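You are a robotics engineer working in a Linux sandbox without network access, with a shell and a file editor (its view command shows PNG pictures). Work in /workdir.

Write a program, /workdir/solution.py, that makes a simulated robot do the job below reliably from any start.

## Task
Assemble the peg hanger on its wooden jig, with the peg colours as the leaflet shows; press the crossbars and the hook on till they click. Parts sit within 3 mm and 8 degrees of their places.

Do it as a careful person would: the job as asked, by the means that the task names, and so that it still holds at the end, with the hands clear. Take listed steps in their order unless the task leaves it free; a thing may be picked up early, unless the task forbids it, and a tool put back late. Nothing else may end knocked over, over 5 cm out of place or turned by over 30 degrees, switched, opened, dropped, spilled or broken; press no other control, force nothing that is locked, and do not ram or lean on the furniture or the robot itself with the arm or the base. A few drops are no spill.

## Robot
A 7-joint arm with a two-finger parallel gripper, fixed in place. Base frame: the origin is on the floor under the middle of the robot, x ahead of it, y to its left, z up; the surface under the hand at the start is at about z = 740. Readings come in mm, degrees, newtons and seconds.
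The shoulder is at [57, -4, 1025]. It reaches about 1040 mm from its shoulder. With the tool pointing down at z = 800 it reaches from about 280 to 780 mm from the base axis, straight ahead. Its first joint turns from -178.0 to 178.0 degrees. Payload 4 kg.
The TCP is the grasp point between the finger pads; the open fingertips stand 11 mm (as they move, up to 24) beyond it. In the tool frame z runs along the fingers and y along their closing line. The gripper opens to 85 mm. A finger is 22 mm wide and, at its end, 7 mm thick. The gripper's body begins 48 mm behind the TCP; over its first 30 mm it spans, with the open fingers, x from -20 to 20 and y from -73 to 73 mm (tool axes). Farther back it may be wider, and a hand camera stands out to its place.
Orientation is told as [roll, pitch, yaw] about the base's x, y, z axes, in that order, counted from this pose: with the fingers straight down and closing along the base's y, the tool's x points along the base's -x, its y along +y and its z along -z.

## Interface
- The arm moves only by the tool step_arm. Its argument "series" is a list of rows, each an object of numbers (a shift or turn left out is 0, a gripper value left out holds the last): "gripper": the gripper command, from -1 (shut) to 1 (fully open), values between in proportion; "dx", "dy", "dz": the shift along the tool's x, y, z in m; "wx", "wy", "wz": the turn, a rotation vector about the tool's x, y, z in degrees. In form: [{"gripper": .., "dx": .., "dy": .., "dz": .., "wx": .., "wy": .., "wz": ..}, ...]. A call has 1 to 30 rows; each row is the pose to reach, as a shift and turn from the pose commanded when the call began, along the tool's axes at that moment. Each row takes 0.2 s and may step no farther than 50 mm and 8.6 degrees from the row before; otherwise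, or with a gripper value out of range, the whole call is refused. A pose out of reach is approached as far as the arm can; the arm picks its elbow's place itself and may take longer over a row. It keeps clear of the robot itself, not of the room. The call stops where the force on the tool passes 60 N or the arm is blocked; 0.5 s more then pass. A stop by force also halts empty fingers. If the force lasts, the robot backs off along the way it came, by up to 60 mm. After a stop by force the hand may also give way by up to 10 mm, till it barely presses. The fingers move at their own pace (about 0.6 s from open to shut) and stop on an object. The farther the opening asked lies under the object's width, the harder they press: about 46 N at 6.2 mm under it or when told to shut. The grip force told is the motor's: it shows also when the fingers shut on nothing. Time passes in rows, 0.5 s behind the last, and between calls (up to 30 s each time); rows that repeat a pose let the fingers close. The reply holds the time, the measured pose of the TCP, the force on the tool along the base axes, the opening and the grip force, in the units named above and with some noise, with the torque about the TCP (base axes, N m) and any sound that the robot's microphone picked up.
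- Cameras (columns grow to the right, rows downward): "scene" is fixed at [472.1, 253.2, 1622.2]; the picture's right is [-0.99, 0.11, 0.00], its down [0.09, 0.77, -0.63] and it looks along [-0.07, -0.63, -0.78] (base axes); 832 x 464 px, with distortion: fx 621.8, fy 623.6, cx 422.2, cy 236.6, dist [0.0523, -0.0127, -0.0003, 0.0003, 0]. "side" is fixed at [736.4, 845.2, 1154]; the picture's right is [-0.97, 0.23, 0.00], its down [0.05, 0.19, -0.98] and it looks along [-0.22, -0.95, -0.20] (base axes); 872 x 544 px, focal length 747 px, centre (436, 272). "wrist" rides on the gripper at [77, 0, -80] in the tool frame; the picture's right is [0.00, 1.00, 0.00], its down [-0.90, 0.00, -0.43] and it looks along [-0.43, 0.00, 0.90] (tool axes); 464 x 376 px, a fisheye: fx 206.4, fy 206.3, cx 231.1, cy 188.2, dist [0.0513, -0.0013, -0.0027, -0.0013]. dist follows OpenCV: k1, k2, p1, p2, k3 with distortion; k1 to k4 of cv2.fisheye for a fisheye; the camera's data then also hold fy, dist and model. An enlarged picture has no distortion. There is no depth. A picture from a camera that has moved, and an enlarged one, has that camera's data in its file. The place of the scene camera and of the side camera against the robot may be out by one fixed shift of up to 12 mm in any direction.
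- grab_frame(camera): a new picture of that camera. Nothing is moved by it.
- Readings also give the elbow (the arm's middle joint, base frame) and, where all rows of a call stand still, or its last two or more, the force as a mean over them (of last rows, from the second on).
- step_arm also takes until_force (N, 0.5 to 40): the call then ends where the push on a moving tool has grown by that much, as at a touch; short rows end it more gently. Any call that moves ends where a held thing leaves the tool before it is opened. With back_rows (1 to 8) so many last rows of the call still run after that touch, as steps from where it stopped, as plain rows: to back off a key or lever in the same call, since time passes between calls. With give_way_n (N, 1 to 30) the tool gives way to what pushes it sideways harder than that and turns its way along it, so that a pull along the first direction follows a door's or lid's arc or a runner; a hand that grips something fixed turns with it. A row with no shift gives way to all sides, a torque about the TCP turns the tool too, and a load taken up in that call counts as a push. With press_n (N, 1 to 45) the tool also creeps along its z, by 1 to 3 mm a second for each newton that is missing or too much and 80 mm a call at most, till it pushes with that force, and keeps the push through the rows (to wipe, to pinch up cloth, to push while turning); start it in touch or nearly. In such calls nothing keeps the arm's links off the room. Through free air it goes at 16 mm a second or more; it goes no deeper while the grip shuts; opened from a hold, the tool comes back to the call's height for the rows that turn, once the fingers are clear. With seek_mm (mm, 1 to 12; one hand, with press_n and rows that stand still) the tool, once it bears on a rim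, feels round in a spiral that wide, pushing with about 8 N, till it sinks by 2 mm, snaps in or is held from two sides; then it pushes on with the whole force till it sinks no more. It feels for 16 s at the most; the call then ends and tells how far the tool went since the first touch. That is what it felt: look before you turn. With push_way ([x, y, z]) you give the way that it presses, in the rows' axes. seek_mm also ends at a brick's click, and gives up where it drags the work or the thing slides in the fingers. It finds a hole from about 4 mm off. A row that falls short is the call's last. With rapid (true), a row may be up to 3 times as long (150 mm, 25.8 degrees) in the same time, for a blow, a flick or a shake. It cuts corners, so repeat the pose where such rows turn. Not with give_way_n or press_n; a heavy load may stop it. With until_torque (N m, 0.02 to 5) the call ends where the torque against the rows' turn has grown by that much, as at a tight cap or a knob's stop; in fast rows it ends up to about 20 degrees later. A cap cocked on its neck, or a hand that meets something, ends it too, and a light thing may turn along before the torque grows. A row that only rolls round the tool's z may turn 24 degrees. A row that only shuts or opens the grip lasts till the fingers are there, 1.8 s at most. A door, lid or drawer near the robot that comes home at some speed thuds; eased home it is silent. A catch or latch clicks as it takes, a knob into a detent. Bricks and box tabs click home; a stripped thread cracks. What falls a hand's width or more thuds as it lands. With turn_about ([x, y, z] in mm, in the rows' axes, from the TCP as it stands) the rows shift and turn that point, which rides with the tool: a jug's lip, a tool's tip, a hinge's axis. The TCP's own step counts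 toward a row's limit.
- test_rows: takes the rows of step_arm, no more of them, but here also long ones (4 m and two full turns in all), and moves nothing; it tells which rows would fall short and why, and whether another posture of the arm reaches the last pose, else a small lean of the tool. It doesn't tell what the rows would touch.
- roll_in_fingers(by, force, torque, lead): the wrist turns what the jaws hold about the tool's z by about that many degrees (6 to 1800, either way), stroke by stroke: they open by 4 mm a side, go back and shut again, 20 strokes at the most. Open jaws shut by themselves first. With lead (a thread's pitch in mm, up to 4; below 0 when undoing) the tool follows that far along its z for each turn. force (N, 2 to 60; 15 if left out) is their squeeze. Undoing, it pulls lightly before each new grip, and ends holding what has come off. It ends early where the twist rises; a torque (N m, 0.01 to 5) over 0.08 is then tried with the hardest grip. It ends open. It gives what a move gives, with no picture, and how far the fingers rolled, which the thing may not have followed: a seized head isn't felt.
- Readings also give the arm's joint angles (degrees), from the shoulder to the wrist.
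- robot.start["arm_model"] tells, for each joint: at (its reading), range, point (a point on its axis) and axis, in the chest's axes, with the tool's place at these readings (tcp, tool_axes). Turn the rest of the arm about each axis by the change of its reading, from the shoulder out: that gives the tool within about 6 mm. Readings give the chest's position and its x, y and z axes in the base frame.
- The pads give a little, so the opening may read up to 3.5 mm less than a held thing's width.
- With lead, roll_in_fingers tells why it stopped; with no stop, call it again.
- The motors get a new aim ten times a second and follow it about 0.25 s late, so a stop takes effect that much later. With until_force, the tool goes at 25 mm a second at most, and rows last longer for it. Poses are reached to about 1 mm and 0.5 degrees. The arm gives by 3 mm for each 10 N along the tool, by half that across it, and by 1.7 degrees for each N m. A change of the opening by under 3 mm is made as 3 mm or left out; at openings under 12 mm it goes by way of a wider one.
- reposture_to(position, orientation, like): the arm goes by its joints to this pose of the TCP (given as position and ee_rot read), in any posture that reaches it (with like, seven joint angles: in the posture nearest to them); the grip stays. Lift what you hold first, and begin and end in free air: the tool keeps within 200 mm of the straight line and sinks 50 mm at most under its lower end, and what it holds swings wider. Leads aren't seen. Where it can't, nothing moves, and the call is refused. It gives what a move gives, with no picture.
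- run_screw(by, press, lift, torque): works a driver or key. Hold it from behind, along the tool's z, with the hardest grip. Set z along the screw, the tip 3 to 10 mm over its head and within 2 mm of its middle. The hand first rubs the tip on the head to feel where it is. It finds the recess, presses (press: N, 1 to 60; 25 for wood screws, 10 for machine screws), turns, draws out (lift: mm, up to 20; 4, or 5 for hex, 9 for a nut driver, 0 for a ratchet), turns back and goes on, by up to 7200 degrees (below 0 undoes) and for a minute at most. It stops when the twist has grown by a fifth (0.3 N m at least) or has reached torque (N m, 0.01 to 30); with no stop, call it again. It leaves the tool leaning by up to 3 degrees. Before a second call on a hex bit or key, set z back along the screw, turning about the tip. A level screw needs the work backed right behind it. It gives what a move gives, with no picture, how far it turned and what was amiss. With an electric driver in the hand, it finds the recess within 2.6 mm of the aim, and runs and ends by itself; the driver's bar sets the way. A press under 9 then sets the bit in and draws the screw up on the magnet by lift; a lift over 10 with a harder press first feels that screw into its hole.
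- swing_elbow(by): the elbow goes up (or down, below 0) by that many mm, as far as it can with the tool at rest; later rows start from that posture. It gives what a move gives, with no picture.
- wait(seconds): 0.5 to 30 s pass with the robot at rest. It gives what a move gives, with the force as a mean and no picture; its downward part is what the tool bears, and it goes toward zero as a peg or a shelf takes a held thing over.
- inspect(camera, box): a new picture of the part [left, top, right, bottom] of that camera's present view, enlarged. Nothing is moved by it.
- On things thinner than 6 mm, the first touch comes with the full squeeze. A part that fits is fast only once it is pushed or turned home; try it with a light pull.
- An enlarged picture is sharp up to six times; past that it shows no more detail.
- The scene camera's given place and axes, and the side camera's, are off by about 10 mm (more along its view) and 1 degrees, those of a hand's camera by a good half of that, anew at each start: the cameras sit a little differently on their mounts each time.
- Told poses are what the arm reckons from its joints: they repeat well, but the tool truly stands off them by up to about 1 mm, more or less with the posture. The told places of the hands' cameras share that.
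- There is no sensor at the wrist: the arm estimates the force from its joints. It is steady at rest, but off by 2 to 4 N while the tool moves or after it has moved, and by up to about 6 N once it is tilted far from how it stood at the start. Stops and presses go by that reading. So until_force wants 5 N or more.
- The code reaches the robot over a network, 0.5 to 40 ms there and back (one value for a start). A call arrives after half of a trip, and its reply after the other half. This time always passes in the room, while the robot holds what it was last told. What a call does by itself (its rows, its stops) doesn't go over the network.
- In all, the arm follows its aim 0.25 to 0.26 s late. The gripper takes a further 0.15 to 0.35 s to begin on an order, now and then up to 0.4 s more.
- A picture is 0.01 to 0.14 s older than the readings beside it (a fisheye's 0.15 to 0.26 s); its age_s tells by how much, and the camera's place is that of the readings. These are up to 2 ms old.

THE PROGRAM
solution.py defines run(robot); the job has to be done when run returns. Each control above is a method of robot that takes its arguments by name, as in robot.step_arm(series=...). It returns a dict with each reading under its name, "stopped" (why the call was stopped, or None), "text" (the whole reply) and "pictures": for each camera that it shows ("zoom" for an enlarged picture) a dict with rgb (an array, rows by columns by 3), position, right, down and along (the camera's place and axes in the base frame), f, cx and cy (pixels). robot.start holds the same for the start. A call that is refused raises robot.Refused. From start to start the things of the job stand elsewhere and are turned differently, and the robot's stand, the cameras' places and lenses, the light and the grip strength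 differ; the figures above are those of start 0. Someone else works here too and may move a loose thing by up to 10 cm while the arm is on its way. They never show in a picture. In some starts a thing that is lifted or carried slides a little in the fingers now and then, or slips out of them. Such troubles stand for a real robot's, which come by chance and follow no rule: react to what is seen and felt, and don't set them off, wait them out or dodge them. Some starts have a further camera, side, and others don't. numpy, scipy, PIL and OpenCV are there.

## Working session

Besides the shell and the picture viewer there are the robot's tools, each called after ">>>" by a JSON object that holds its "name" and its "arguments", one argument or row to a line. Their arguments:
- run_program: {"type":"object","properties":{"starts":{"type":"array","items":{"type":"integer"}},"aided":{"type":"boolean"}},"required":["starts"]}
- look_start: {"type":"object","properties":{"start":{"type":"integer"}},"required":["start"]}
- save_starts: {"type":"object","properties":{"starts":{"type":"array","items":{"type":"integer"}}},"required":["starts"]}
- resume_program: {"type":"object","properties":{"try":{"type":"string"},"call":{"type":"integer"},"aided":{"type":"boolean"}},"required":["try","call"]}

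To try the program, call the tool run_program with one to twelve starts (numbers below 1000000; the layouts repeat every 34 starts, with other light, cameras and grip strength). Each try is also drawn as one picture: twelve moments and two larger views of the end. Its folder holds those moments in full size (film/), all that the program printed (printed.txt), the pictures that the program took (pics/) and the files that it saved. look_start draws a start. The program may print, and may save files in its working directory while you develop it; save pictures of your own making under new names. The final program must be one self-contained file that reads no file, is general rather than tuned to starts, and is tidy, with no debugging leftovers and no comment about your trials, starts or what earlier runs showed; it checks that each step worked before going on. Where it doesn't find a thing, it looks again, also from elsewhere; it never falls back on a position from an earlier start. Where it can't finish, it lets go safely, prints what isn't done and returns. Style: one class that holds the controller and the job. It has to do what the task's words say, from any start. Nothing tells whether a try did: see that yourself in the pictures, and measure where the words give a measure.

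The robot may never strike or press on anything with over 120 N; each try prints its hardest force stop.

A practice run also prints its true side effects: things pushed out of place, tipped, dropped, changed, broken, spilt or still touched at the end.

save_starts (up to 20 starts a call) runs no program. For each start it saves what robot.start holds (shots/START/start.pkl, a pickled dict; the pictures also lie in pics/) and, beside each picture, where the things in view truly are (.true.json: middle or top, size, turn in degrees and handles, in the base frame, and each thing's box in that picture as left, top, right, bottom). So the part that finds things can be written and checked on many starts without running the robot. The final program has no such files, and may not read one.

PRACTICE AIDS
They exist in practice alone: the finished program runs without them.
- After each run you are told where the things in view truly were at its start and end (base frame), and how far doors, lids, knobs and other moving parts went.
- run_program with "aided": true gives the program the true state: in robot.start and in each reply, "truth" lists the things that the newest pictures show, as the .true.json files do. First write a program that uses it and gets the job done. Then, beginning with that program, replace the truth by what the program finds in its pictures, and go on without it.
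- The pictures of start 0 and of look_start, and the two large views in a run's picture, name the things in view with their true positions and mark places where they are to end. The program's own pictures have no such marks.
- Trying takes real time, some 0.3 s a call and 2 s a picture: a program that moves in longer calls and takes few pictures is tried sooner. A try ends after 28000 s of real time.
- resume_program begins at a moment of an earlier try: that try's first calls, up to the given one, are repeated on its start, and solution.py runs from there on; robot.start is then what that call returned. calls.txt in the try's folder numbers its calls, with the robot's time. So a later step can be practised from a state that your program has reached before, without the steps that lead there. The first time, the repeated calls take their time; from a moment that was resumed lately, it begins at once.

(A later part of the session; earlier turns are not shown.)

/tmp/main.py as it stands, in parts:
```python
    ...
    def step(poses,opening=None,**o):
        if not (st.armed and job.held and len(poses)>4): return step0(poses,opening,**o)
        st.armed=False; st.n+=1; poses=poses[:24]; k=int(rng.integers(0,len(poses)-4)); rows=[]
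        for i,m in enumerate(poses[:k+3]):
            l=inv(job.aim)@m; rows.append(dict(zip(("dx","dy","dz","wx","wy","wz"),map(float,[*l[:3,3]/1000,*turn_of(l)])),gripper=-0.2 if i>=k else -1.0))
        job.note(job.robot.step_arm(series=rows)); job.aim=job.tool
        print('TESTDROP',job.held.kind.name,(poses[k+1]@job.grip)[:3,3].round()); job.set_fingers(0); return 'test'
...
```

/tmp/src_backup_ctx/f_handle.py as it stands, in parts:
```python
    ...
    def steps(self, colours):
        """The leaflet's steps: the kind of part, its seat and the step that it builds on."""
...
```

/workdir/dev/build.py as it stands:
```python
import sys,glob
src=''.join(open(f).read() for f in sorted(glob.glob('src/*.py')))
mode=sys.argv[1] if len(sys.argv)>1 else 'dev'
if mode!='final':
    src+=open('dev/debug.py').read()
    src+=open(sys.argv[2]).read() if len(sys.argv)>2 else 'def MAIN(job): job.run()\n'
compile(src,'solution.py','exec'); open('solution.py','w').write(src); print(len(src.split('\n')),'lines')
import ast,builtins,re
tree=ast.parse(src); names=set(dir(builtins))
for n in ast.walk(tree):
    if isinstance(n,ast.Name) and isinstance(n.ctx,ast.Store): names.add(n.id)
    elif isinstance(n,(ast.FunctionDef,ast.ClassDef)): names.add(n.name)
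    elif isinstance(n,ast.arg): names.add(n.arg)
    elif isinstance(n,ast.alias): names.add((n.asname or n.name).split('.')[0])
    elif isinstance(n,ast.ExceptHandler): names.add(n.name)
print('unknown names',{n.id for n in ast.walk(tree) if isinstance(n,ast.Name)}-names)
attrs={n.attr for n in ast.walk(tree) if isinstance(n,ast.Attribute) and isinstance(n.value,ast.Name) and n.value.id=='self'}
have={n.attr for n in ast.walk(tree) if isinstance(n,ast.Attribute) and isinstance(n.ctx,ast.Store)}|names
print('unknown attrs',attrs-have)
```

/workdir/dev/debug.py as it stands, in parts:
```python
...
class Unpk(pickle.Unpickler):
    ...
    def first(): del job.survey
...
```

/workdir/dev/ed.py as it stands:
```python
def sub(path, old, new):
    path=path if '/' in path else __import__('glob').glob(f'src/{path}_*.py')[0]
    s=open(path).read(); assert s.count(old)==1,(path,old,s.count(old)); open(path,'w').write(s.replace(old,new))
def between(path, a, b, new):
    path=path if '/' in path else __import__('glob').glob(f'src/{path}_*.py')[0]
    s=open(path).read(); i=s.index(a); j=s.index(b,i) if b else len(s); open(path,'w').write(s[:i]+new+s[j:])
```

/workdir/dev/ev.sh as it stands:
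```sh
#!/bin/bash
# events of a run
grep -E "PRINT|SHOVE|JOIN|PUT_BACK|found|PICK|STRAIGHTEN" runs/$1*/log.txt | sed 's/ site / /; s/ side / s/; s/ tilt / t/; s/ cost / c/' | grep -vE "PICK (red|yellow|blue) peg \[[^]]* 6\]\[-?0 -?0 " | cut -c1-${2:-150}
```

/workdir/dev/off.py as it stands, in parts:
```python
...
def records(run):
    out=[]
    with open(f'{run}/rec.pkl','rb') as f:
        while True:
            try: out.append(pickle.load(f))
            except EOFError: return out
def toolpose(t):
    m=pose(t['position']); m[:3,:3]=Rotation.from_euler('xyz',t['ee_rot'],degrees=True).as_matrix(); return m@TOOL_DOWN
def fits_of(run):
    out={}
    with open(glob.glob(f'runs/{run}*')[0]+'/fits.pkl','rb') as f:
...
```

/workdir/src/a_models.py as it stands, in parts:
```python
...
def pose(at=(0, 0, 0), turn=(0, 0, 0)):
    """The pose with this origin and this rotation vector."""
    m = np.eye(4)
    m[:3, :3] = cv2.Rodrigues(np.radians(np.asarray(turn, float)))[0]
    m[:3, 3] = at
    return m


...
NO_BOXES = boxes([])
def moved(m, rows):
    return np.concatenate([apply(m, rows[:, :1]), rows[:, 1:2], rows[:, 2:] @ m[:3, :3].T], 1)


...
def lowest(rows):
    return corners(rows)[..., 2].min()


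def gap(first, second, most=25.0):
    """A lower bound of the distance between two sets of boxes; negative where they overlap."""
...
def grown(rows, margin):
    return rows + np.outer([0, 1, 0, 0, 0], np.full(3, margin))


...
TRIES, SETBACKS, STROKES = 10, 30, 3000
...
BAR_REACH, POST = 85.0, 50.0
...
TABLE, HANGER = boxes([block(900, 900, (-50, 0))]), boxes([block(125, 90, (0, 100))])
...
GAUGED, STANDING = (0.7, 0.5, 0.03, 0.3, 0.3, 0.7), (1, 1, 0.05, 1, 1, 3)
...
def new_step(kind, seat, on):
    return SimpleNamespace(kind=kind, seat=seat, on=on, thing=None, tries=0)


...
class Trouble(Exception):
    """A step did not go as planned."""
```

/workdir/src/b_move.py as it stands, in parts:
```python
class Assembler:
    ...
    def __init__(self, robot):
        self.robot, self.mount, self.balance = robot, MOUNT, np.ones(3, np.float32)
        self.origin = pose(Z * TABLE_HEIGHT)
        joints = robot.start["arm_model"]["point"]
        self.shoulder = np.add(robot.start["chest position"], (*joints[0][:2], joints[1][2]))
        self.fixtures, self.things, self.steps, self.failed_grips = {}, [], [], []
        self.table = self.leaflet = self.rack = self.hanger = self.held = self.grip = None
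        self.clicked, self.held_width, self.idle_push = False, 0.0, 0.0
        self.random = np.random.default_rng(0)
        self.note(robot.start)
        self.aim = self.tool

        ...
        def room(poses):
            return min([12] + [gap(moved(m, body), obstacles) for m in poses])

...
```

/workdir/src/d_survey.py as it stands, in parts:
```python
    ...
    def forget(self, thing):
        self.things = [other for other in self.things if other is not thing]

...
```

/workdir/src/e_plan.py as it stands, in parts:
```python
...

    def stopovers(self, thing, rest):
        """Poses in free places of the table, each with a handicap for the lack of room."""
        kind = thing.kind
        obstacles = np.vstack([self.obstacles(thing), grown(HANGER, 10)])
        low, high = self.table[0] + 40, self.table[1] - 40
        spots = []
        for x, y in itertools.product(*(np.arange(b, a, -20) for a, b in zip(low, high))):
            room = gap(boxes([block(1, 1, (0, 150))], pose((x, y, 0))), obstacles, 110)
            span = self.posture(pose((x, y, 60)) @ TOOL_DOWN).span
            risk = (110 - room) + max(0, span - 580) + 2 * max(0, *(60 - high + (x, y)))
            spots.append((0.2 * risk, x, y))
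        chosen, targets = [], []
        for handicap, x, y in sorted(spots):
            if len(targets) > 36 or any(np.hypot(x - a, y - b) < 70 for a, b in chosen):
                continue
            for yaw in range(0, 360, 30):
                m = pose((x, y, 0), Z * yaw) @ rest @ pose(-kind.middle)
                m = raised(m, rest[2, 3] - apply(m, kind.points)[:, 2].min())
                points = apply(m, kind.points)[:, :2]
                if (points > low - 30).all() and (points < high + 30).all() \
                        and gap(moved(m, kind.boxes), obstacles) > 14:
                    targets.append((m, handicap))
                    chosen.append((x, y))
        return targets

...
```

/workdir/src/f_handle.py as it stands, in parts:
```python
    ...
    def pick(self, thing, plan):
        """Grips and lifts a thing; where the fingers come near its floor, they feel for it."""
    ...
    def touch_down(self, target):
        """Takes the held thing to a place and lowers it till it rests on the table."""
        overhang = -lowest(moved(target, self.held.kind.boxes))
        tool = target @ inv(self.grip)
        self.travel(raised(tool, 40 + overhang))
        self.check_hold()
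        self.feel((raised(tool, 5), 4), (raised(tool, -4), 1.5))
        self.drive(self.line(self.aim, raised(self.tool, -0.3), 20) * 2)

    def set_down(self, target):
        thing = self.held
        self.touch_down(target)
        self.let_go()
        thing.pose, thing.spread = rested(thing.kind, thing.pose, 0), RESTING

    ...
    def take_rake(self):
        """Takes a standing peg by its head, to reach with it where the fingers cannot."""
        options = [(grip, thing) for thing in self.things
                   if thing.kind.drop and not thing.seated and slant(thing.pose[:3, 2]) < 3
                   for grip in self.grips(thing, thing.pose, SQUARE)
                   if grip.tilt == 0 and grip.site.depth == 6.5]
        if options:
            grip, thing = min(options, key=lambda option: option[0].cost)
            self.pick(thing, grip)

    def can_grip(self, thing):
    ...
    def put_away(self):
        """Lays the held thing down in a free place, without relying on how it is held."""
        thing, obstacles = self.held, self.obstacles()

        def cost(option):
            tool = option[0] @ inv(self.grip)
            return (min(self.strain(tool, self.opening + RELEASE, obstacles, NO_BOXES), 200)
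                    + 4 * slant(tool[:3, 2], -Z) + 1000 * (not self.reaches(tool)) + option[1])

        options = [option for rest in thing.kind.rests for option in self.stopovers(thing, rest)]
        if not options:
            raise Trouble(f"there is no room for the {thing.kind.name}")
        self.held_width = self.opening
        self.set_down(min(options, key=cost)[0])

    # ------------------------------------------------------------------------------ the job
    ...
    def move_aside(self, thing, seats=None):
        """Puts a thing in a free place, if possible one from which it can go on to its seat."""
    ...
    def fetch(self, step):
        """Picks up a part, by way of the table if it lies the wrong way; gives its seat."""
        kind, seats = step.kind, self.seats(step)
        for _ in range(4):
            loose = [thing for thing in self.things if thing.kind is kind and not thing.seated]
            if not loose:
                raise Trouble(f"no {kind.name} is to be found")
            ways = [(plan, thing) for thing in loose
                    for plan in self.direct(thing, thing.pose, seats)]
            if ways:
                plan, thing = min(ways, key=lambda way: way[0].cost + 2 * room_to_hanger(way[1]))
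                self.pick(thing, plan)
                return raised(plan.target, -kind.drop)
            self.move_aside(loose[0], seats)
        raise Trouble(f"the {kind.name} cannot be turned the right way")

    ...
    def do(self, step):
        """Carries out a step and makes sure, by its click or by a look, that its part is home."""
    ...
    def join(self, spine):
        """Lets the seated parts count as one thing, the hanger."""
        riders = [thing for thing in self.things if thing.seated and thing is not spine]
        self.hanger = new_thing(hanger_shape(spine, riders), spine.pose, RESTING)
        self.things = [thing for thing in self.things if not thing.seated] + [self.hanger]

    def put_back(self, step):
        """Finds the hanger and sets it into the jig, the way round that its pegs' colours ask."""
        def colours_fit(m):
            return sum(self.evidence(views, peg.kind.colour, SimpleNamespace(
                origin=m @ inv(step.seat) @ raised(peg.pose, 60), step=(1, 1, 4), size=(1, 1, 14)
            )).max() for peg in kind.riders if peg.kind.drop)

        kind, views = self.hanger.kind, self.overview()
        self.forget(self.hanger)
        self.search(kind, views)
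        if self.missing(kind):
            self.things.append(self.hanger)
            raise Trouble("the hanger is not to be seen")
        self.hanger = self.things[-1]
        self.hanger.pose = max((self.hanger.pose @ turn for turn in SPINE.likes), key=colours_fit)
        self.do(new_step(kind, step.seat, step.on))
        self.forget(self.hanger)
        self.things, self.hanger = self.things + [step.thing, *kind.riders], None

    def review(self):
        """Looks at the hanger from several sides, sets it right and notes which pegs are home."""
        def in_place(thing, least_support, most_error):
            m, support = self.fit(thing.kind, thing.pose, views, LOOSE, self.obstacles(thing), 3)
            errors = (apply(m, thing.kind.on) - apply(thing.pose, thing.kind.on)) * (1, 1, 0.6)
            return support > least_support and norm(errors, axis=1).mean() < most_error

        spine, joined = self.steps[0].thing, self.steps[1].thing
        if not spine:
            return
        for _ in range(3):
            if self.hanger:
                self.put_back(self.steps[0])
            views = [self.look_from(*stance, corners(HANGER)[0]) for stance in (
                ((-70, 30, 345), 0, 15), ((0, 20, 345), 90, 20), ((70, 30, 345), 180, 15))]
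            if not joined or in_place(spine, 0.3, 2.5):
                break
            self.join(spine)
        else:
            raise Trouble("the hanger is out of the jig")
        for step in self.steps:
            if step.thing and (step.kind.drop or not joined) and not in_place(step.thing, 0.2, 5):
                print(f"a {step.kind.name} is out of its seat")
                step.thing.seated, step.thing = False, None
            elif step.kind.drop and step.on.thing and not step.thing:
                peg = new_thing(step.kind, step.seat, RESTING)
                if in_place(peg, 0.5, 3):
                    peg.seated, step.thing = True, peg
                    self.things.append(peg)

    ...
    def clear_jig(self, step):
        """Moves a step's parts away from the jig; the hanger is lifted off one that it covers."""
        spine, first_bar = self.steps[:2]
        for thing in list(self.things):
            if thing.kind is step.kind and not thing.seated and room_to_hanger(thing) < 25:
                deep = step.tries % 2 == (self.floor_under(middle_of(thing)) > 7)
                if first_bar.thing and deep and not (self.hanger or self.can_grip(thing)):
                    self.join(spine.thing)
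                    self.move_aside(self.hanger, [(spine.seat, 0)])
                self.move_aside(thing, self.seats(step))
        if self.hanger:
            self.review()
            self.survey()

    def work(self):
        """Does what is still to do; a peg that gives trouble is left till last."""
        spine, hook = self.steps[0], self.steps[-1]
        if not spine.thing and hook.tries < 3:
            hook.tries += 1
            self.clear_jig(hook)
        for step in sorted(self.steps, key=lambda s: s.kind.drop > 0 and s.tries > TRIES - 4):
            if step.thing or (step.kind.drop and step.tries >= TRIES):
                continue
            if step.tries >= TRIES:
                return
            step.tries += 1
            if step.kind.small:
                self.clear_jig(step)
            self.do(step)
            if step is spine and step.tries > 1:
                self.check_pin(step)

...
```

View /workdir/v/a.png

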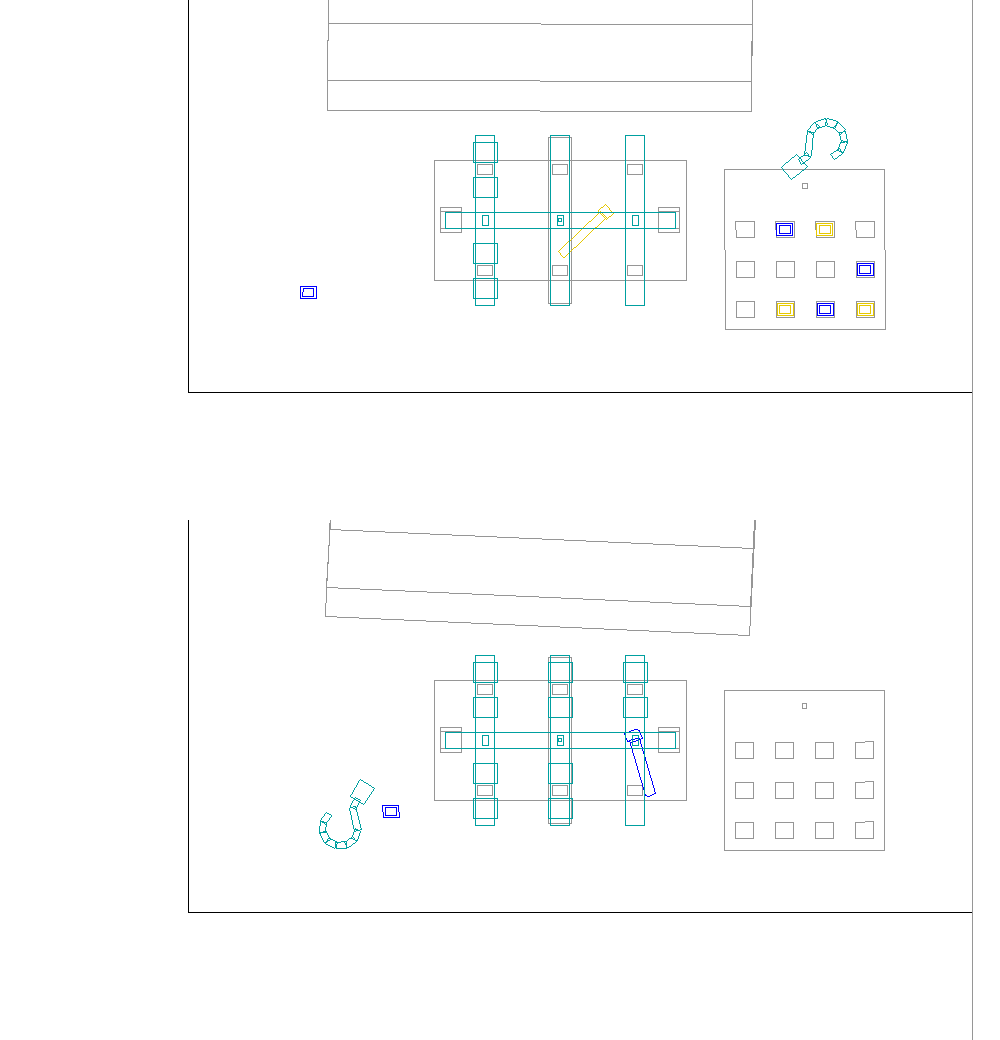

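```bash
cd /workdir && cp -r src /tmp/src_064 && cat > /tmp/e.py <<'E'
exec(open('dev/ed.py').read())
sub('b','''        self.clicked, self.held_width, self.idle_push = False, 0.0, 0.0
''','''        self.clicked, self.held_width, self.idle_push, self.kept_free = False, 0.0, 0.0, NO_BOXES
''')
sub('e','''    def stopovers(self, thing, rest):
        """Poses in free places of the table, each with a handicap for the lack of room."""
        kind = thing.kind
        obstacles = np.vstack([self.obstacles(thing), grown(HANGER, 10)])
''','''    def stopovers(self, thing, rest, ignored=()):
        """Poses in free places of the table, each with a handicap for the lack of room."""
        kind = thing.kind
        obstacles = np.vstack([self.obstacles(thing, *ignored), grown(HANGER, 10), self.kept_free])
''')
sub('f','''        overhang = -lowest(moved(target, self.held.kind.boxes))
''','''        overhang = max(0, -lowest(moved(target, self.held.kind.boxes)))
''')
sub('f','''        """Takes a standing peg by its head, to reach with it where the fingers cannot."""
''','''        """Takes a standing peg by its head, to reach with it where the fingers cannot.

        If none is left, one is borrowed from the hanger and stood on the table.
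        """
''')
sub('f','''        if options:
            grip, thing = min(options, key=lambda option: option[0].cost)
            self.pick(thing, grip)
''','''        lenders = [step for step in self.steps if step.kind.drop and step.thing
                   and abs(step.seat[1, 3]) < POST and not self.hanger]
        if options:
            grip, thing = min(options, key=lambda option: option[0].cost + option[1].pose[2, 3])
            self.pick(thing, grip)
        elif lenders:
            peg, lenders[-1].thing = lenders[-1].thing, None
            peg.seated, peg.spread = False, STANDING
            self.move_aside(peg)
''')
sub('f','''        """Lays the held thing down in a free place, without relying on how it is held."""
''','''        """Lays the held thing down in a free place, or else where it came from."""
''')
sub('f','''        if not options:
            raise Trouble(f"there is no room for the {thing.kind.name}")
        self.held_width = self.opening
        self.set_down(min(options, key=cost)[0])
''','''        self.held_width = self.opening
        self.set_down(min(options, key=cost)[0] if options else thing.pose)
''')
sub('f','''    def put_back(self, step):
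''','''    def part(self):
        """Lets the hanger count as its parts in their seats again."""
        if self.hanger:
            self.forget(self.hanger)
            self.things += [self.steps[0].thing, *self.hanger.kind.riders]
            self.hanger = None

    def park_hanger(self, step):
        """Lifts the hanger out of the jig and onto the table, where it makes room first."""
        def in_the_way(berth):
            return [thing for thing in loose if gap(moved(thing.pose, thing.kind.boxes), berth) < 0]

        self.join(step.thing)
        loose = self.things[:-1]
        berths = [moved(m, grown(HANGER, 12))
                  for m, _ in self.stopovers(self.hanger, np.eye(4), loose)]
        self.kept_free = min(berths, key=lambda berth: len(in_the_way(berth)), default=NO_BOXES)
        try:
            for thing in in_the_way(self.kept_free):
                self.move_aside(thing)
        finally:
            self.kept_free = NO_BOXES
        self.move_aside(self.hanger, [(step.seat, 0)])

    def put_back(self, step):
''')
sub('f','''        self.do(new_step(kind, step.seat, step.on))
        self.forget(self.hanger)
        self.things, self.hanger = self.things + [step.thing, *kind.riders], None
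''','''        self.do(new_step(kind, step.seat, step.on))
''')
sub('f','''        for _ in range(3):
            if self.hanger:
                self.put_back(self.steps[0])
            views''','''        for _ in range(4):
            self.part()
            views''')
sub('f','''            self.join(spine)
        else:
''','''            self.join(spine)
            self.put_back(self.steps[0])
        else:
''')
sub('f','''                    self.join(spine.thing)
                    self.move_aside(self.hanger, [(spine.seat, 0)])
''','''                    self.park_hanger(spine)
''')
E
python /tmp/e.py; awk 'length>100' src/*.py; cat dev/resume.py dev/m_surv.py dev/m_on.py; cat src/d_survey.py
```

```text
"""python dev/resume.py SNAPFILE MAIN.py : dev build with that snapshot embedded as SNAP"""
import sys,base64,zlib,subprocess
blob=base64.b64encode(zlib.compress(open(sys.argv[1],'rb').read())).decode()
open('/tmp/main.py','w').write(f'SNAP = "{blob}"\n'+open(sys.argv[2]).read())
subprocess.run([sys.executable,'dev/build.py','dev','/tmp/main.py'])
def MAIN(job):
    global SETBACKS
    SETBACKS=6
    restore(job,SNAP); carry_on(job,survey=True)
def MAIN(job):
    global SETBACKS
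    SETBACKS=5
    restore(job,SNAP); carry_on(job)

    # ------------------------------------------------------------------------------ surveying

    def look_from(self, eye, heading, lean, points=None):
        """Takes the camera to a place and looks at the points, or else at all that lies below."""
        for less in range(0, 30, 5):
            tool = pose(turn=Z * heading) @ TOOL_DOWN @ pose(turn=Y * (lean - less))
            tool[:3, 3] = eye - apply(tool, MOUNT[:3, 3])
            if self.posture(tool).bend > 28 and self.posture(tool).twist < 100:
                break
        tool, walls = self.drawn_in(tool), self.fixtures.get("walls", NO_BOXES)
        while gap(moved(tool, self.body(85)), walls) < 20:
            tool = pose(10 * unit((Y * 100 - tool[:3, 3]) * (1, 1, 0))) @ tool
        self.travel(tool, None if self.held else 85)
        if points is None:
            points = (self.tool @ MOUNT)[:3, 3] * (1, 1, 0) + grid((-190, 190), (-190, 190), [0])
        return self.look(points)

    def move_frame(self, m):
        self.origin, self.tool, self.aim = self.origin @ m, inv(m) @ self.tool, inv(m) @ self.aim

    def spot_jig(self, view, area):
        """Moves the frame to the jig if the view shows it."""
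        view.rgb = view.rgb * white_balance(view.rgb)
        self.screen([view], NO_BOXES)
        volume = self.evidence([view], "wood", area)
        score, m = self.best_match(JIG, volume, area, self.turns_of(JIG))
        if score < 0.45:
            return False
        m[2, 3] = 0
        if (apply(inv(self.origin), self.shoulder) - m[:3, 3]) @ m[:3, 1] < 0:
            m = m @ pose(turn=Z * 180)
        self.move_frame(m)
        return True

    def measure_jig(self):
        """Looks at the jig from close by and calibrates the hand camera on it."""
        self.fixtures["leaflet"] = boxes([block(300, (-20, 0), (0, 320))], pose(Y * -70, X * 30))
        if self.awkward() or not self.reaches(self.tool):
            self.straighten(HOME)
        view = self.look_from((0, 60, 380), 90, 15, grid((-200, 200), (-140, 140), [0]))
        self.balance = self.balance * white_balance(view.rgb)
        if not self.spot_jig(view, space((-250, -200, 8), (250, 200, 8), (2.5, 2.5, 5))):
            return False
        self.fixtures["jig"] = JIG_BOXES
        views = [self.look_from(*stance, JIG.points) for stance in (
            ((180, 10, 320), 90, 15), ((0, 10, 310), 90, 15), ((-180, 10, 320), 90, 15),
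            ((-15, 20, 240), 0, 25), ((-95, 20, 225), 0, -12), ((0, -30, 235), 90, 0),
            ((95, 20, 225), 180, -12), ((15, 20, 240), 180, 25))]
        results = []
        for nearer in (0, 18, -18):  # The camera's place is least sure along its view.
            self.mount = MOUNT @ pose(Z * nearer)
            m, support = self.fit(JIG, np.eye(4), views, ROUGH, NO_BOXES, 30, calibrate=True)
            results.append((support, m, self.mount))
        support, m, self.mount = max(results, key=lambda result: result[0])
        self.move_frame(m)
        return support > 0.6

    def find_jig(self):
        """Finds the jig in the scene camera's picture, or else by looking round with the hand."""
        around = space((-300, -950, 8), (950, 950, 8), (5, 5, 5))
        for bearing in (None, -45, 0, 45, -90, 90):
            self.move_frame(inv(self.origin) @ pose(Z * TABLE_HEIGHT))
            self.fixtures, self.things, self.rack, self.mount = {}, [], None, MOUNT
            if bearing is None:
                view = self.view_of(self.robot.start["pictures"]["scene"], on_hand=False)
            else:
                tool = pose(turn=Z * bearing) @ LOOKOUT
                self.straighten(tool)
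                view = self.look(apply(tool, grid((-300, 100), (-350, 350), [350])))
            if self.spot_jig(view, around) and self.measure_jig():
                return
        raise Trouble("the jig is not to be seen")

    def overview(self, shift=(0, 0, 0)):
        """Pictures that together show the whole table."""
        return [self.look_from(np.add(eye, shift), 90, 25) for eye in (
            (330, 60, 330), (380, -130, 330), (200, -70, 330), (130, 70, 330), (-40, -70, 330),
            (-110, 70, 330), (-200, -120, 330), (-310, -140, 330), (-300, 60, 330))]

    def find_table(self, views):
        """Measures the table top; walls stand along its far side and its right end."""
        area = space((-520, -400, 0), (640, 260, 0), (4, 4, 4))
        top = self.evidence(views, "brown", area)[0] > 0.5
        columns, rows = (np.flatnonzero(top.mean(axis) > 0.16) for axis in (0, 1))
        if min(len(columns), len(rows)) < 60:
            raise Trouble("the table cannot be made out")
        self.table = apply(area.origin, [(4 * columns[k], 4 * rows[k], 0) for k in (0, -1)])[:, :2]
        x, y = self.table[0]
        self.fixtures["walls"] = boxes([block((x - 100, x), 1500, (0, 900)),
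                                        block(1500, (y - 100, y), (0, 900))])

    def find_leaflet(self, views):
        area = space((-420, -260, 4), (420, -40, 4), (3, 3, 4))
        turns = [(pose(turn=Z * yaw) @ LEAFLET.rests[0], 0) for yaw in range(-20, 21)]
        score, m = self.best_match(LEAFLET, self.evidence(views, "white", area), area, turns)
        if score < 0.4:
            raise Trouble("the leaflet is not to be seen")
        m[2, 3] = 0
        self.leaflet = self.fit(LEAFLET, m, views, (10, 6, 0.01, 1, 0.01, 2), JIG_BOXES, 12)[0]
        stand = self.leaflet @ pose(turn=X * -30)
        self.fixtures["leaflet"] = np.vstack([
            boxes([block(212, (-30, 1), (0, 308))], self.leaflet),
            boxes([block(212, (-190, -30), (0, 40)), block(212, (-190, -90), (0, 150))], stand)])

    def read_leaflet(self):
        """The peg colours of the leaflet's view from above, by crossbar and by hole."""
        places = list(itertools.product(BAR_PLACES, PEG_PLACES))
        marks = apply(self.leaflet, [PANEL_MIDDLE + PANEL_SCALE * np.array([x, 0, -y])
                                     for x, y in places])
        for shift in ((0, 0, 0), (60, 20, 20), (-60, 20, 20)):
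            view = self.look_from(marks.mean(0) + (0, 90, 200) + shift, 90, 35, marks)
            maps = [cv2.blur(self.coloured(view, colour), (5, 5)) for colour in PEGS]
            to_camera, readings = inv(self.camera_of(view)), []
            for offset in grid(range(-12, 13), [0], range(-8, 9)):
                spots = self.pixels(view, apply(to_camera, marks + self.leaflet[:3, :3] @ offset))
                columns, rows = np.clip(spots, 0, np.array(maps[0].shape[::-1]) - 1).astype(int).T
                readings.append(np.array([image[rows, columns] for image in maps]))
            reading = max(readings, key=lambda shares: shares.max(0).sum())
            if reading.max(0).min() > 0.3 and (np.bincount(reading.argmax(0)) == 4).all():
                return dict(zip(places, (list(PEGS.values())[k] for k in reading.argmax(0))))
        raise Trouble("the leaflet cannot be read")

    def find_rack(self, views):
        area = space((*self.table[0], 70), (*self.table[1], 70))
        self.screen(views, self.fixtures["leaflet"])
        volume = self.evidence(views, "pegs", area)
        turns = [(pose(turn=Z * yaw), 0) for yaw in range(-90, 90, 2)]
        score, m = self.best_match(RACK, volume, area, turns)
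        if score < 0.5:
            raise Trouble("the rack is not to be seen")
        self.rack = self.fit(RACK, m, views, RESTING, JIG_BOXES)[0]
        self.fixtures["rack"] = moved(self.rack, RACK_BOXES)

    def missing(self, kind):
        parts = [part for thing in self.things for part in (thing, *thing.kind.riders)]
        return PARTS[kind.name][1] - sum(part.kind.name == kind.name for part in parts)

    def forget(self, thing):
        self.things = [other for other in self.things if other is not thing]

    def floor_under(self, point):
        plates = [(JIG_BOXES[6], 8), (self.fixtures["rack"][0], 6)]
        return max([0] + [height for box, height in plates
                          if (abs(box[2:4] @ (point - box[0])) < box[1, :2]).all()])

    def identify(self, kind, guess, views):
        """Measures a thing from a rough pose; gives it with the support that the views lend it."""
        screens = self.obstacles()
        m, support = max((self.fit(kind, guess @ variant, views, LOOSE, screens)
                          for variant in kind.variants), key=lambda result: result[1])
        flat = rested(kind, m, self.floor_under(apply(m, kind.middle)))
        if norm(apply(flat, kind.on) - apply(m, kind.on), axis=1).max() < 5:
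            flat, flat_support = self.fit(kind, flat, views, RESTING, screens, 3)
            if flat_support > 0.7 * support:
                return new_thing(kind, flat, RESTING), support
        return new_thing(kind, m, LOOSE), support

    def close_ups(self, point):
        """Enlarged pictures of a place from three sides."""
        eyes = point * (1, 1, 0) + [(-90, -30, 310), (90, -30, 310), (0, 130, 290)]
        eyes[:, 1] = np.clip(eyes[:, 1], -130, 220)
        return [self.look_from(eye, 90, 25, point + CORNERS * 60) for eye in eyes]

    def search(self, kind, views, wary=True):
        """Adds the missing things of a kind; where the views leave doubt, it looks closer.

        A wary search shuns the leaflet and known things of the same colour; the next one looks
        on top of them.
        """
        area = space((*self.table[0], 3), (*self.table[1] + (170, 50), 111 if wary else 171))
        leaflet, colour = self.fixtures["leaflet"][:1], kind.colour
        scenery = [leaflet if wary else NO_BOXES]
        if kind is CROSSBAR:
            colour = colour if wary else "grey"
            floor = boxes([block(1500, (self.table[1, 1], 1500), (-20, -10))])
            scenery = [leaflet, floor, self.fixtures["walls"]]
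        doubted, ruled_out = [], NO_BOXES
        for _ in range(self.missing(kind) + 8):
            if not self.missing(kind):
                return
            alike = [moved(thing.pose, thing.kind.boxes) for thing in self.things
                     if thing is not self.held
                     and (thing.kind.colour == kind.colour or thing.kind.riders)]
            self.screen(views, self.obstacles(), np.vstack(scenery + alike * wary))
            volume = self.evidence(views, colour, area)
            volume *= np.pad(plan_view(ruled_out, area)[1:-1, 1:-1] == 0, 1)
            for leans in ((0,), LEANS):
                score, m = self.best_match(kind, volume, area, self.turns_of(kind, leans))
                if score > 0.75:
                    break
            if score < 0.3:
                break
            thing, support = self.identify(kind, m, views)
            own, point = boxes(kind.solids, thing.pose), middle_of(thing)
            found = (support > 0.4 and abs(gap(own, np.vstack([self.obstacles(), TABLE]))) < 9
                     and all(gap(own, other) > -4 for other in alike))
            unsure = (thing.spread is LOOSE or kind.drop) if found else wary and score > 0.6
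            if unsure and len(doubted) < 4 and all(norm(point - p) > 50 for p in doubted):
                doubted.append(point)
                views = views + self.close_ups(point)
            elif found:
                self.things.append(thing)
            else:
                ruled_out = np.vstack([ruled_out, grown(own, 5)])
        if wary and not kind.drop:
            self.search(kind, views, wary=False)

    def find_parts(self, views):
        """Finds all parts that are neither seated nor in the hand."""
        self.things = [thing for thing in self.things if thing.seated or thing is self.held]
        for socket in SOCKETS:
            m = self.rack @ pose(socket)
            support, peg = max(((self.fit(peg, m, views, STANDING, self.obstacles(), 2)[1], peg)
                                for peg in PEGS.values()), key=lambda result: result[0])
            if support > 0.4 and self.missing(peg):
                self.things.append(new_thing(peg, m, RESTING))
        for kind, _ in PARTS.values():
            self.search(kind, views)

    def survey(self):
        """Looks over the whole table, from other places too if something is not found."""
        for shift in ((0, 0, 0), (45, 35, -30), (-50, -30, -15)):
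            views = self.overview(shift)
            self.screen(views, NO_BOXES)
            try:
                if self.rack is None:
                    self.find_table(views)
                self.find_leaflet(views)
                if self.rack is None:
                    self.find_rack(views)
            except Trouble as trouble:
                print(trouble)
                continue
            self.find_parts(views)
            if not any(self.missing(kind) for kind, _ in PARTS.values()):
                return
        if self.rack is None:
            raise Trouble("the workplace cannot be made out")
```

```bash
cd /workdir && cat > /tmp/e.py <<'E'
exec(open('dev/ed.py').read())
sub('f','''        for step in sorted(self.steps, key=lambda s: s.kind.drop > 0 and s.tries > TRIES - 4):
            if step.thing or (step.kind.drop and step.tries >= TRIES):
                continue
            if step.tries >= TRIES:
                return
''','''        while True:
            left = [step for step in self.steps
                    if not step.thing and (step.tries < TRIES or not step.kind.drop)]
            step = min(left, key=lambda s: s.kind.drop > 0 and s.tries > TRIES - 4, default=None)
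            if not step or step.tries >= TRIES:
                return
''')
E
python /tmp/e.py; awk 'length>100' src/*.py; grep -nE "REVIEW|PRINT" runs/064_start406/log.txt | sed -n 5,14p | cut -c1-100;  grep -nE "REVIEW|PRINT" runs/064_start407/log.txt | sed -n 1,10p | cut -c1-100; grep -nE "REVIEW|PRINT" runs/064_start402/log.txt | sed -n 1,10p | cut -c1-100; python dev/resume.py runs/064_start406/snap392.pkl dev/m_surv.py
```

```text
381:#253 REVIEW
529:PRINT TESTDROP yellow peg [-74 -26 114]
531:PRINT the arm was stopped on its way (test)
533:#343 REVIEW
636:PRINT there is no way to take the yellow peg
638:#392 REVIEW
744:PRINT there is no way to take the spine
746:#436 REVIEW
896:PRINT there is no way to take the yellow peg
898:#526 REVIEW
418:PRINT the arm was stopped on its way (stopped in row 6: the held thing left the tool; the comman
420:#320 REVIEW
542:PRINT TESTDROP blue peg [-75 50 114]
544:PRINT the arm was stopped on its way (test)
546:#393 REVIEW
696:PRINT the blue peg is out of sight
704:#469 REVIEW
805:PRINT there is no way to take the spine
807:#507 REVIEW
984:PRINT there is no way to take the blue peg
269:PRINT TESTDROP red peg [75 50 114]
271:PRINT the arm was stopped on its way (test)
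273:#199 REVIEW
605:PRINT TESTDROP blue peg [-185 58 114]
607:PRINT the arm was stopped on its way (test)
609:#444 REVIEW
694:PRINT there is no way to take the blue peg
696:#476 REVIEW
781:PRINT there is no way to take the blue peg
783:#507 REVIEW
1953 lines
unknown names set()
unknown attrs set()
```

>>> {"name": "resume_program", "arguments": {
  "try": "064_start406",
  "call": 392
}}

```text
start 406: the program ran to its end; ended at 1839 s after 598 calls; force stops 0; side effects: none; picture: runs/065_start406/film.png
truly, at the start (base frame, mm): hanger spine middle [683.0, -235.0, 754.0], turned -49.0 degrees; red peg middle [272.0, -626.0, 779.0], turned -135.0 degrees; red peg middle [272.0, -569.0, 779.0], turned -135.0 degrees; red peg middle [244.0, -711.0, 779.0], turned -135.0 degrees; red peg middle [244.0, -654.0, 779.0], turned -135.0 degrees; yellow peg middle [188.0, -654.0, 779.0], turned -135.0 degrees; yellow peg middle [329.0, -626.0, 779.0], turned -135.0 degrees; yellow peg middle [244.0, -597.0, 779.0], turned -135.0 degrees; yellow peg middle [273.0, -682.0, 779.0], turned -135.0 degrees; blue peg middle [301.0, -654.0, 779.0], turned -135.0 degrees; blue peg middle [216.0, -626.0, 779.0], turned -135.0 degrees; blue peg middle [301.0, -597.0, 779.0], turned -135.0 degrees; blue peg middle [216.0, -682.0, 779.0], turned -135.0 degrees; white crossbar middle [571.0, -384.0, 744.0], turned -126.0 degrees; white crossbar middle [615.0, -350.0, 744.0], turned -138.0 degrees; white crossbar middle [653.0, -272.0, 744.0], turned -139.0 degrees
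truly, at the end (base frame, mm): hanger spine middle [467.0, -502.0, 824.0], turned -135.0 degrees; red peg middle [544.0, -472.0, 805.0], turned -135.0 degrees; red peg middle [568.0, -497.0, 805.0], turned -135.0 degrees; red peg middle [472.0, -401.0, 805.0], turned -135.0 degrees; red peg middle [497.0, -425.0, 805.0], turned -135.0 degrees; yellow peg middle [490.0, -526.0, 805.0], turned -135.0 degrees; yellow peg middle [419.0, -454.0, 805.0], turned 42.0 degrees; yellow peg middle [516.0, -550.0, 805.0], turned -135.0 degrees; yellow peg middle [444.0, -479.0, 805.0], turned -136.0 degrees; blue peg middle [391.0, -532.0, 805.0], turned -135.0 degrees; blue peg middle [437.0, -579.0, 805.0], turned 45.0 degrees; blue peg middle [463.0, -603.0, 805.0], turned -135.0 degrees; blue peg middle [366.0, -507.0, 805.0], turned -135.0 degrees; white crossbar middle [520.0, -449.0, 824.0], turned -135.0 degrees; white crossbar middle [414.0, -555.0, 824.0], turned -135.0 degrees; white crossbar middle [467.0, -502.0, 824.0], turned -135.0 degrees
the yellow peg is not where it should be
there is no way to take the yellow peg
the fingers have missed the yellow peg
The hanger is assembled.
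calls 597 cpu 148 clock 1838.7
```

```bash
cd /workdir && bash dev/ev.sh 065 170 | head -40; python dev/resume.py runs/064_start407/snap469.pkl dev/m_surv.py
```

```text
#43   found hook [-226.9 -47.5 9.5][-48.4 -101.8 93.3]
#43   found yellow peg [-1.4 34.5 13.5][74.8 -41 -30.9]
#43 JOIN
#43 PICK blue peg [251.8 72.1 0][-0 -0 0.3] [0 0 62] w 12 s1 t0 0 0 c40 -> [-128 132 0][0 0 0]
#55 PICK spine [0 0 70][0 0 0] [-38 0 5] w 16 s1 t0 0 0 c13 -> [252 32 0][0 0 90]
#67 PICK yellow peg [-1.4 34.5 13.5][74.8 -41 -30.9] [0 0 26] w 10.4 s-1 t0 15 0 c115 -> [-101 132 4][67.8 67.8 70.2]
PRINT the yellow peg is not where it should be
#76 JOIN
#76 PUT_BACK
#94 PICK spine [252.3 31.3 0][-0 0 90] [-38 0 5] w 16 s1 t0 0 0 c0 -> [0 0 70][0 0 0]
#154   found hook [-226.7 -47.8 9.5][-48.6 -101.6 93.1]
#154   found yellow peg [-0.9 34.7 13][98.8 39.3 -104.2]
#154 PICK blue peg [-128 131.5 -0][-0 0 0] [0 0 62] w 12 s1 t0 0 0 c22 -> [0 0 0][0 0 0]
PRINT there is no way to take the yellow peg
#203   found hook [-227 -47.3 9.5][-48.1 -102 93.5]
#203   found yellow peg [-1.4 34.6 13][98.8 39.4 -104.1]
#203 JOIN
#203 PICK blue peg [251.7 71.2 0][0 0 0.8] [0 0 62] w 12 s1 t0 0 0 c40 -> [-128 132 0][0 0 0]
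#214 PICK spine [0 0 70][0 0 0] [-38 0 5] w 16 s1 t0 0 0 c13 -> [252 32 0][0 0 90]
#226 PICK yellow peg [-1.4 34.6 13][98.8 39.4 -104.1] [0 0 26] w 8 s1 t0 0 4 c103 -> [-101 132 5][0 87 0]
#245 JOIN
#245 PUT_BACK
#263 PICK spine [252.5 30.5 0][-0 0 89.8] [-38 0 5] w 16 s1 t0 0 0 c0 -> [0 0 70][0 0 0]
#321   found hook [-227.4 -47.6 15][-49.3 -106.1 90]
#321   found yellow peg [-102.7 131.3 5][-0.2 87 0.3]
#380 PICK yellow peg [-102.7 131.3 5][-0.2 87 0.3] [0 0 62] w 12 s1 t4 0 0 c29 -> [219 72 5][0 87 0]
PRINT the fingers have missed the yellow peg
#423   found hook [-227 -47.1 9.5][-47.9 -102.2 93.7]
#423   found yellow peg [-6 148.3 5][0.3 87 -0.3]
#423 PICK yellow peg [-6 148.3 5][0.3 87 -0.3] [0 0 62] w 12 s1 t48 0 0 c55 -> [252 72 0][-0 -0 -150]
#431 STRAIGHTEN [17 49 84 87 -2 72 -77]
#438 PICK yellow peg [252 71.8 0][-0 -0 -150.2] [0 0 62] w 12 s1 t0 0 0 c0 -> [0 68 51][0 0 0]
#460 PICK blue peg [-128.4 132 0][0 0 0.8] [0 0 62] w 16 s-1 t10 0 0 c17 -> [-75 -68 51][0 0 0]
#541 PICK hook [-227 -47.1 9.5][-47.9 -102.2 93.7] [15 0 56] w 11 s1 t20 0 0 c52 -> [216.1 71.9 9.5][-72.9 72.9 -66.8]
#555 PICK hook [216 71.6 9.5][-72.9 73 -66.9] [0 0 17] w 16 s1 t-42 0 0 c30 -> [251.9 72.1 -0][0 0 120]
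#567 PICK hook [252.1 72 0][-0 0 120.1] [0 0 24] w 6 s1 t0 0 0 c0 -> [0 0 88][0 0 0]
PRINT The hanger is assembled.
PRINT calls 597 cpu 148 clock 1838.7
1953 lines
unknown names set()
unknown attrs set()
```

>>> {"name": "resume_program", "arguments": {
  "try": "064_start407",
  "call": 469
}}

```text
start 407: the program ran to its end; ended at 2332 s after 762 calls; force stops 0; side effects: none; picture: runs/066_start407/film.png
truly, at the start (base frame, mm): hanger spine middle [732.0, -237.0, 754.0], turned -45.0 degrees; red peg middle [308.0, -590.0, 779.0], turned -135.0 degrees; red peg middle [308.0, -534.0, 779.0], turned -135.0 degrees; red peg middle [280.0, -675.0, 779.0], turned -135.0 degrees; red peg middle [280.0, -619.0, 779.0], turned -135.0 degrees; yellow peg middle [223.0, -619.0, 779.0], turned -135.0 degrees; yellow peg middle [364.0, -590.0, 779.0], turned -135.0 degrees; yellow peg middle [280.0, -562.0, 779.0], turned -135.0 degrees; yellow peg middle [308.0, -647.0, 779.0], turned -135.0 degrees; blue peg middle [336.0, -619.0, 779.0], turned -135.0 degrees; blue peg middle [251.0, -590.0, 779.0], turned -135.0 degrees; blue peg middle [336.0, -562.0, 779.0], turned -135.0 degrees; blue peg middle [251.0, -647.0, 779.0], turned -135.0 degrees; white crossbar middle [571.0, -312.0, 744.0], turned 37.0 degrees; white crossbar middle [761.0, -218.0, 744.0], turned 46.0 degrees; white crossbar middle [710.0, -297.0, 744.0], turned -137.0 degrees
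truly, at the end (base frame, mm): hanger spine middle [502.0, -467.0, 824.0], turned -135.0 degrees; red peg middle [578.0, -437.0, 805.0], turned -134.0 degrees; red peg middle [603.0, -461.0, 805.0], turned -135.0 degrees; red peg middle [506.0, -366.0, 805.0], turned -135.0 degrees; red peg middle [531.0, -391.0, 805.0], turned -135.0 degrees; yellow peg middle [479.0, -444.0, 805.0], turned -135.0 degrees; yellow peg middle [550.0, -515.0, 805.0], turned -135.0 degrees; yellow peg middle [526.0, -490.0, 805.0], turned -131.0 degrees; yellow peg middle [454.0, -420.0, 805.0], turned -135.0 degrees; blue peg middle [498.0, -569.0, 805.0], turned -135.0 degrees; blue peg middle [401.0, -473.0, 805.0], turned 45.0 degrees; blue peg middle [473.0, -544.0, 805.0], turned 45.0 degrees; blue peg middle [426.0, -498.0, 805.0], turned 45.0 degrees; white crossbar middle [555.0, -414.0, 824.0], turned 45.0 degrees; white crossbar middle [449.0, -520.0, 824.0], turned 45.0 degrees; white crossbar middle [502.0, -467.0, 824.0], turned -135.0 degrees
the fingers have missed the blue peg
the blue peg is out of sight
no blue peg is to be found
the fingers have missed the blue peg
the arm was stopped on its way (stopped in row 7: the held thing left the tool; the commanded pose is now the measured one)
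the hook cannot be made out in the fingers
Not done: hook
calls 761 cpu 289 clock 2331.9
```

```bash
cd /workdir && ls runs | tail -3 && bash dev/ev.sh 066 170 | tail -42; tail -40 runs/066_start407/log.txt | cut -c1-190
```

```text
064_start408
065_start406
066_start407
#52 PICK blue peg [168.9 71.3 0][-0 0.1 0.2] [0 0 62] w 12 s1 t0 0 0 c40 -> [-128 132 0][0 0 0]
#64 PICK spine [0 0 70][0 0 0] [-38 0 5] w 16 s1 t0 0 0 c16 -> [252 32 0][0 0 90]
#76 PICK blue peg [-90.6 54.8 15.5][60.4 62.4 -48.2] [0 0 26] w 8 s-1 t10 30 -4 c137 -> [-101 132 5][0 87 0]
PRINT the fingers have missed the blue peg
#90 JOIN
#90 PUT_BACK
#108 PICK spine [252.2 31 0][-0 -0 90.1] [-38 0 5] w 16 s1 t0 0 0 c0 -> [0 0 70][0 0 0]
#191   found hook [111.5 131.5 0][-0 0 140.5]
#191   found blue peg [-87.8 55.7 13][63.6 69.2 -67]
#191 PICK blue peg [-128.4 131.9 0][-0 0 0.5] [0 0 62] w 12 s1 t0 0 0 c22 -> [0 0 0][0 0 0]
#198 SHOVE blue peg rake [-85 23 15] [0.1 -1 0.1] [-133.9 30.2 85.1] psi 90 lean 24 [19 0 0] -> [-69 30 11]
PRINT the blue peg is out of sight
#331   found hook [111.6 131.5 0][0 0 141]
#331 PICK blue peg [252.1 69.8 -0][0 -0 -179.9] [0 0 62] w 12 s1 t0 0 0 c0 -> [-75 33 51][0 0 0]
PRINT no blue peg is to be found
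#405   found hook [111.3 131.5 0][0 -0 -40.4]
#405   found blue peg [-97.1 47.7 13][19.6 85.4 -20.6]
#405 PICK blue peg [-75 33 31][0 0 0] [0 0 62] w 16 s-1 t0 0 0 c28 -> [252 72 0][0 0 0]
PRINT the fingers have missed the blue peg
#497   found hook [111.7 131.6 0][0 0 141]
#497   found blue peg [-96.7 47.9 13][20 85.3 -21.1]
#497 JOIN
#497 PICK spine [0 0 70][0 0 0] [-38 0 5] w 16 s1 t0 0 0 c16 -> [252 32 0][0 0 90]
#509 PICK blue peg [-96.7 47.9 13][20 85.3 -21.1] [0 0 62] w 12 s1 t0 -15 0 c77 -> [-161 132 5][0 87 0]
#526 JOIN
#526 PUT_BACK
#544 PICK spine [251.9 31 0][-0 0 90] [-38 0 5] w 16 s1 t0 0 0 c0 -> [0 0 70][0 0 0]
#614   found hook [111.2 131.4 0][0 -0 -40.1]
#614   found blue peg [-162.9 130.1 5][-0.7 87 0.8]
#614 PICK blue peg [-162.9 130.1 5][-0.7 87 0.8] [0 0 62] w 12 s1 t-10 0 0 c36 -> [219 72 5][0 87 0]
#625 PICK blue peg [219.1 71.2 5][-0.1 87 0.1] [0 0 26] w 8 s-1 t-32 0 0 c66 -> [252 72 0][-0 -0 -150]
#638 PICK blue peg [251.8 71.4 0][0 -0 -150] [0 0 62] w 12 s1 t0 0 0 c0 -> [-75 68 51][0 0 0]
PRINT the arm was stopped on its way (stopped in row 7: the held thing left the tool; the commanded pose is now the measured one)
#701   found hook [111.4 131.6 0][-0 0 140.1]
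#701   found blue peg [272.7 83.9 4][76.9 50.9 52.7]
#701 PICK blue peg [272.7 83.9 4][76.9 50.9 52.7] [0 0 62] w 16 s-1 t0 0 0 c32 -> [219 72 4][67.8 67.8 70.2]
#712 PICK blue peg [219 72.1 4][67.8 67.8 70.2] [0 0 26] w 10.4 s-1 t-32 0 0 c66 -> [252 72 0][0 0 -60]
#724 PICK blue peg [252.5 71.5 0][-0 0 -60.1] [0 0 62] w 12 s-1 t0 0 0 c0 -> [-75 68 51][0 0 0]
#746 PICK hook [111.4 131.6 0][-0 0 140.1] [-1 0 43] w 41 s-1 t0 0 0 c75 -> [0 0 88][0 0 0]
PRINT the hook cannot be made out in the fingers
PRINT Not done: hook
PRINT calls 761 cpu 289 clock 2331.9
#730  step3 g0 [251.8 72.3 71] psi 120 lean 0 err [-0 0.4 -0.1] 0.1 F [0 0 1] op 11.8  
#731  step7  [252 71.8 110.8] psi 120 lean 0 err [0.2 -0.1 -0.3] 0.1 F [2 0 -1] op 11.8  
#731 INSERT blue peg
#732  step15  [-75.4 50.5 174.4] psi 180 lean 0 err [-0.1 0.5 -0.6] 0.1 F [2 2 0] op 11.8  
#733  fit1374 blue peg v1 sup 0.94 [0.4 -0.2 70.9][-179.6 -0 -0.1] d [0.1 0.1 -0.1] [0.4 -0.1 0]
#734  step3  [-75.3 50.6 167.3] psi 180 lean 1 err [0.2 0.3 -0.6] 0.2 F [2 1 0] op 11.8  
#735  step16 uf [-75.4 50.4 159.2] psi 180 lean 1 err [0.1 0.1 12.3] 0.2 F [0 1 0] op 11.8 stopped in row 11: the force on the tool chan ["stopped in row 11: the force on the tool changed by
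#736  step3  [-75.3 50.2 163.7] psi 180 lean 0 err [0.1 -0.1 -0.5] 0.3 F [1 1 -1] op 11.8  
#737  fit1375 blue peg v1 sup 0.94 [0.2 0 71.2][-179.7 -0.1 -0.2] d [-0 0.1 -0] [-0 -0 0]
#737  fit1376 crossbar v1 sup 0.95 [-75.5 -0.7 80][0 -0 90.1] d [-0.5 -0.7 0] [0 0 0.1]
#738  step3  [-76.4 68.1 163.3] psi -180 lean 1 err [-0.4 0.4 0.1] 0.3 F [1 1 0] op 11.8  
#739  step7 uf [-76 67.9 157.2] psi -180 lean 1 err [-0 0.2 -0.6] 0.3 F [1 0 1] op 11.8  
#740  fit1377 crossbar v1 sup 0.96 [-75.4 -0.4 80.1][0 -0 90.1] d [0.1 0.3 0.1] [0.1 -0 -0]
#741  step4 uf [-76.1 67.5 155.6] psi -180 lean 1 err [-0.1 -0.1 -0] 0.3 F [1 1 2] op 11.8  
#742  fit1378 crossbar v1 sup 0.96 [-75.5 -0.7 80.4][0.1 -0.1 90.1] d [0.1 -0 0.4] [0.1 -0 -0]
#743  step16 uf [-76.4 67.5 121.9] psi -180 lean 1 err [-0.4 -0.2 -0.3] 0.3 F [2 1 0] op 11.8  
#743   in at [-0.3 -0.4 19.7][-0.1 -0.1 0.3]
#744  step3 g20 [-76.4 67.5 121.9] psi -180 lean 1 err [-0.4 -0.2 -0.3] 0.3 F [2 1 1] op 20.5  
#745  step7  [-76.3 67.6 192.2] psi -180 lean 1 err [0.3 -0.5 0.3] 0.0 F [2 0 -1] op 20.5  
#746  fit1379 blue peg v1 sup 0.99 [-75.8 67.1 31.9][0.2 -0.1 -0.2] d [-0.2 -0.4 0.9] [0.2 -0.1 -0.3]
#746 PICK hook [111.4 131.6 0][-0 0 140.1] site [-1 0 43] w 41 side -1 tilt 0 0 0 cost 75 -> [0 0 88][0 0 0]
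#747  step12 g52 [111.6 131.3 130.2] psi -130 lean 0 err [-0.4 0.2 -0.4] 0.2 F [0 0 2] op 52.4  
#748  fit1380 hook v1 sup 0.98 [111.8 131.1 0][0 -0.1 141.1] d [0.4 -0.5 0] [0.1 -0 1]
#749  step3  [112.1 130.9 120.9] psi -129 lean 0 err [-0.3 0.4 0.3] 0.3 F [2 0 1] op 52.4  
#750  step18 uf [112.1 130.7 60.3] psi -129 lean 0 err [-0.3 0.1 -0.3] 0.2 F [0 0 -1] op 52.4  
#751  step3 g0 [112.1 130.7 60.6] psi -129 lean 0 err [-0.3 0.1 -0] 0.2 F [0 0 -1] op 41.0  
#752  step7  [111.9 130.8 100.9] psi -129 lean 0 err [-0.4 0.2 0.3] 0.2 F [1 0 1] op 41.0  
#752 INSERT hook
#754  step26  [0.7 -0.4 175.5] psi 90 lean 5 err [-0.1 -0.5 -0] 0.2 F [1 0 2] op 41.0  
#755  fit1381 hook v1 sup 0.89 [0.5 5.1 59.5][126.5 -124.1 4.2] d [0.5 1.8 -1] [-3.8 0.2 1.1]
PRINT the hook cannot be made out in the fingers
PRINT Not done: hook
#756  step8  [0.4 -1.2 234.9] psi 90 lean 5 err [-0.3 -0.8 -0.6] 0.1 F [1 0 -2] op 41.0  
#756 SET_DOWN
#757  step12  [253.4 72.6 99.8] psi 90 lean 5 err [0.5 0.4 -0.7] 0.3 F [2 1 1] op 41.0  
#758  step17 uf [253.2 72.2 61.1] psi 90 lean 5 err [0.3 0.1 4.6] 0.2 F [0 2 6] op 41.0  
#759  step2  [253.1 72.5 61.1] psi 90 lean 5 err [-0.1 0.3 0.3] 0.0 F [1 1 1] op 41.0  
#760  step3 g49 [253.1 72.5 61.1] psi 90 lean 5 err [-0.1 0.3 0.3] 0.0 F [0 1 1] op 50.2  
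#761  step8  [259.4 72.4 131.1] psi 90 lean 5 err [0.2 0.1 0.3] 0.1 F [1 -1 0] op 49.8  
PRINT calls 761 cpu 289 clock 2331.9
```

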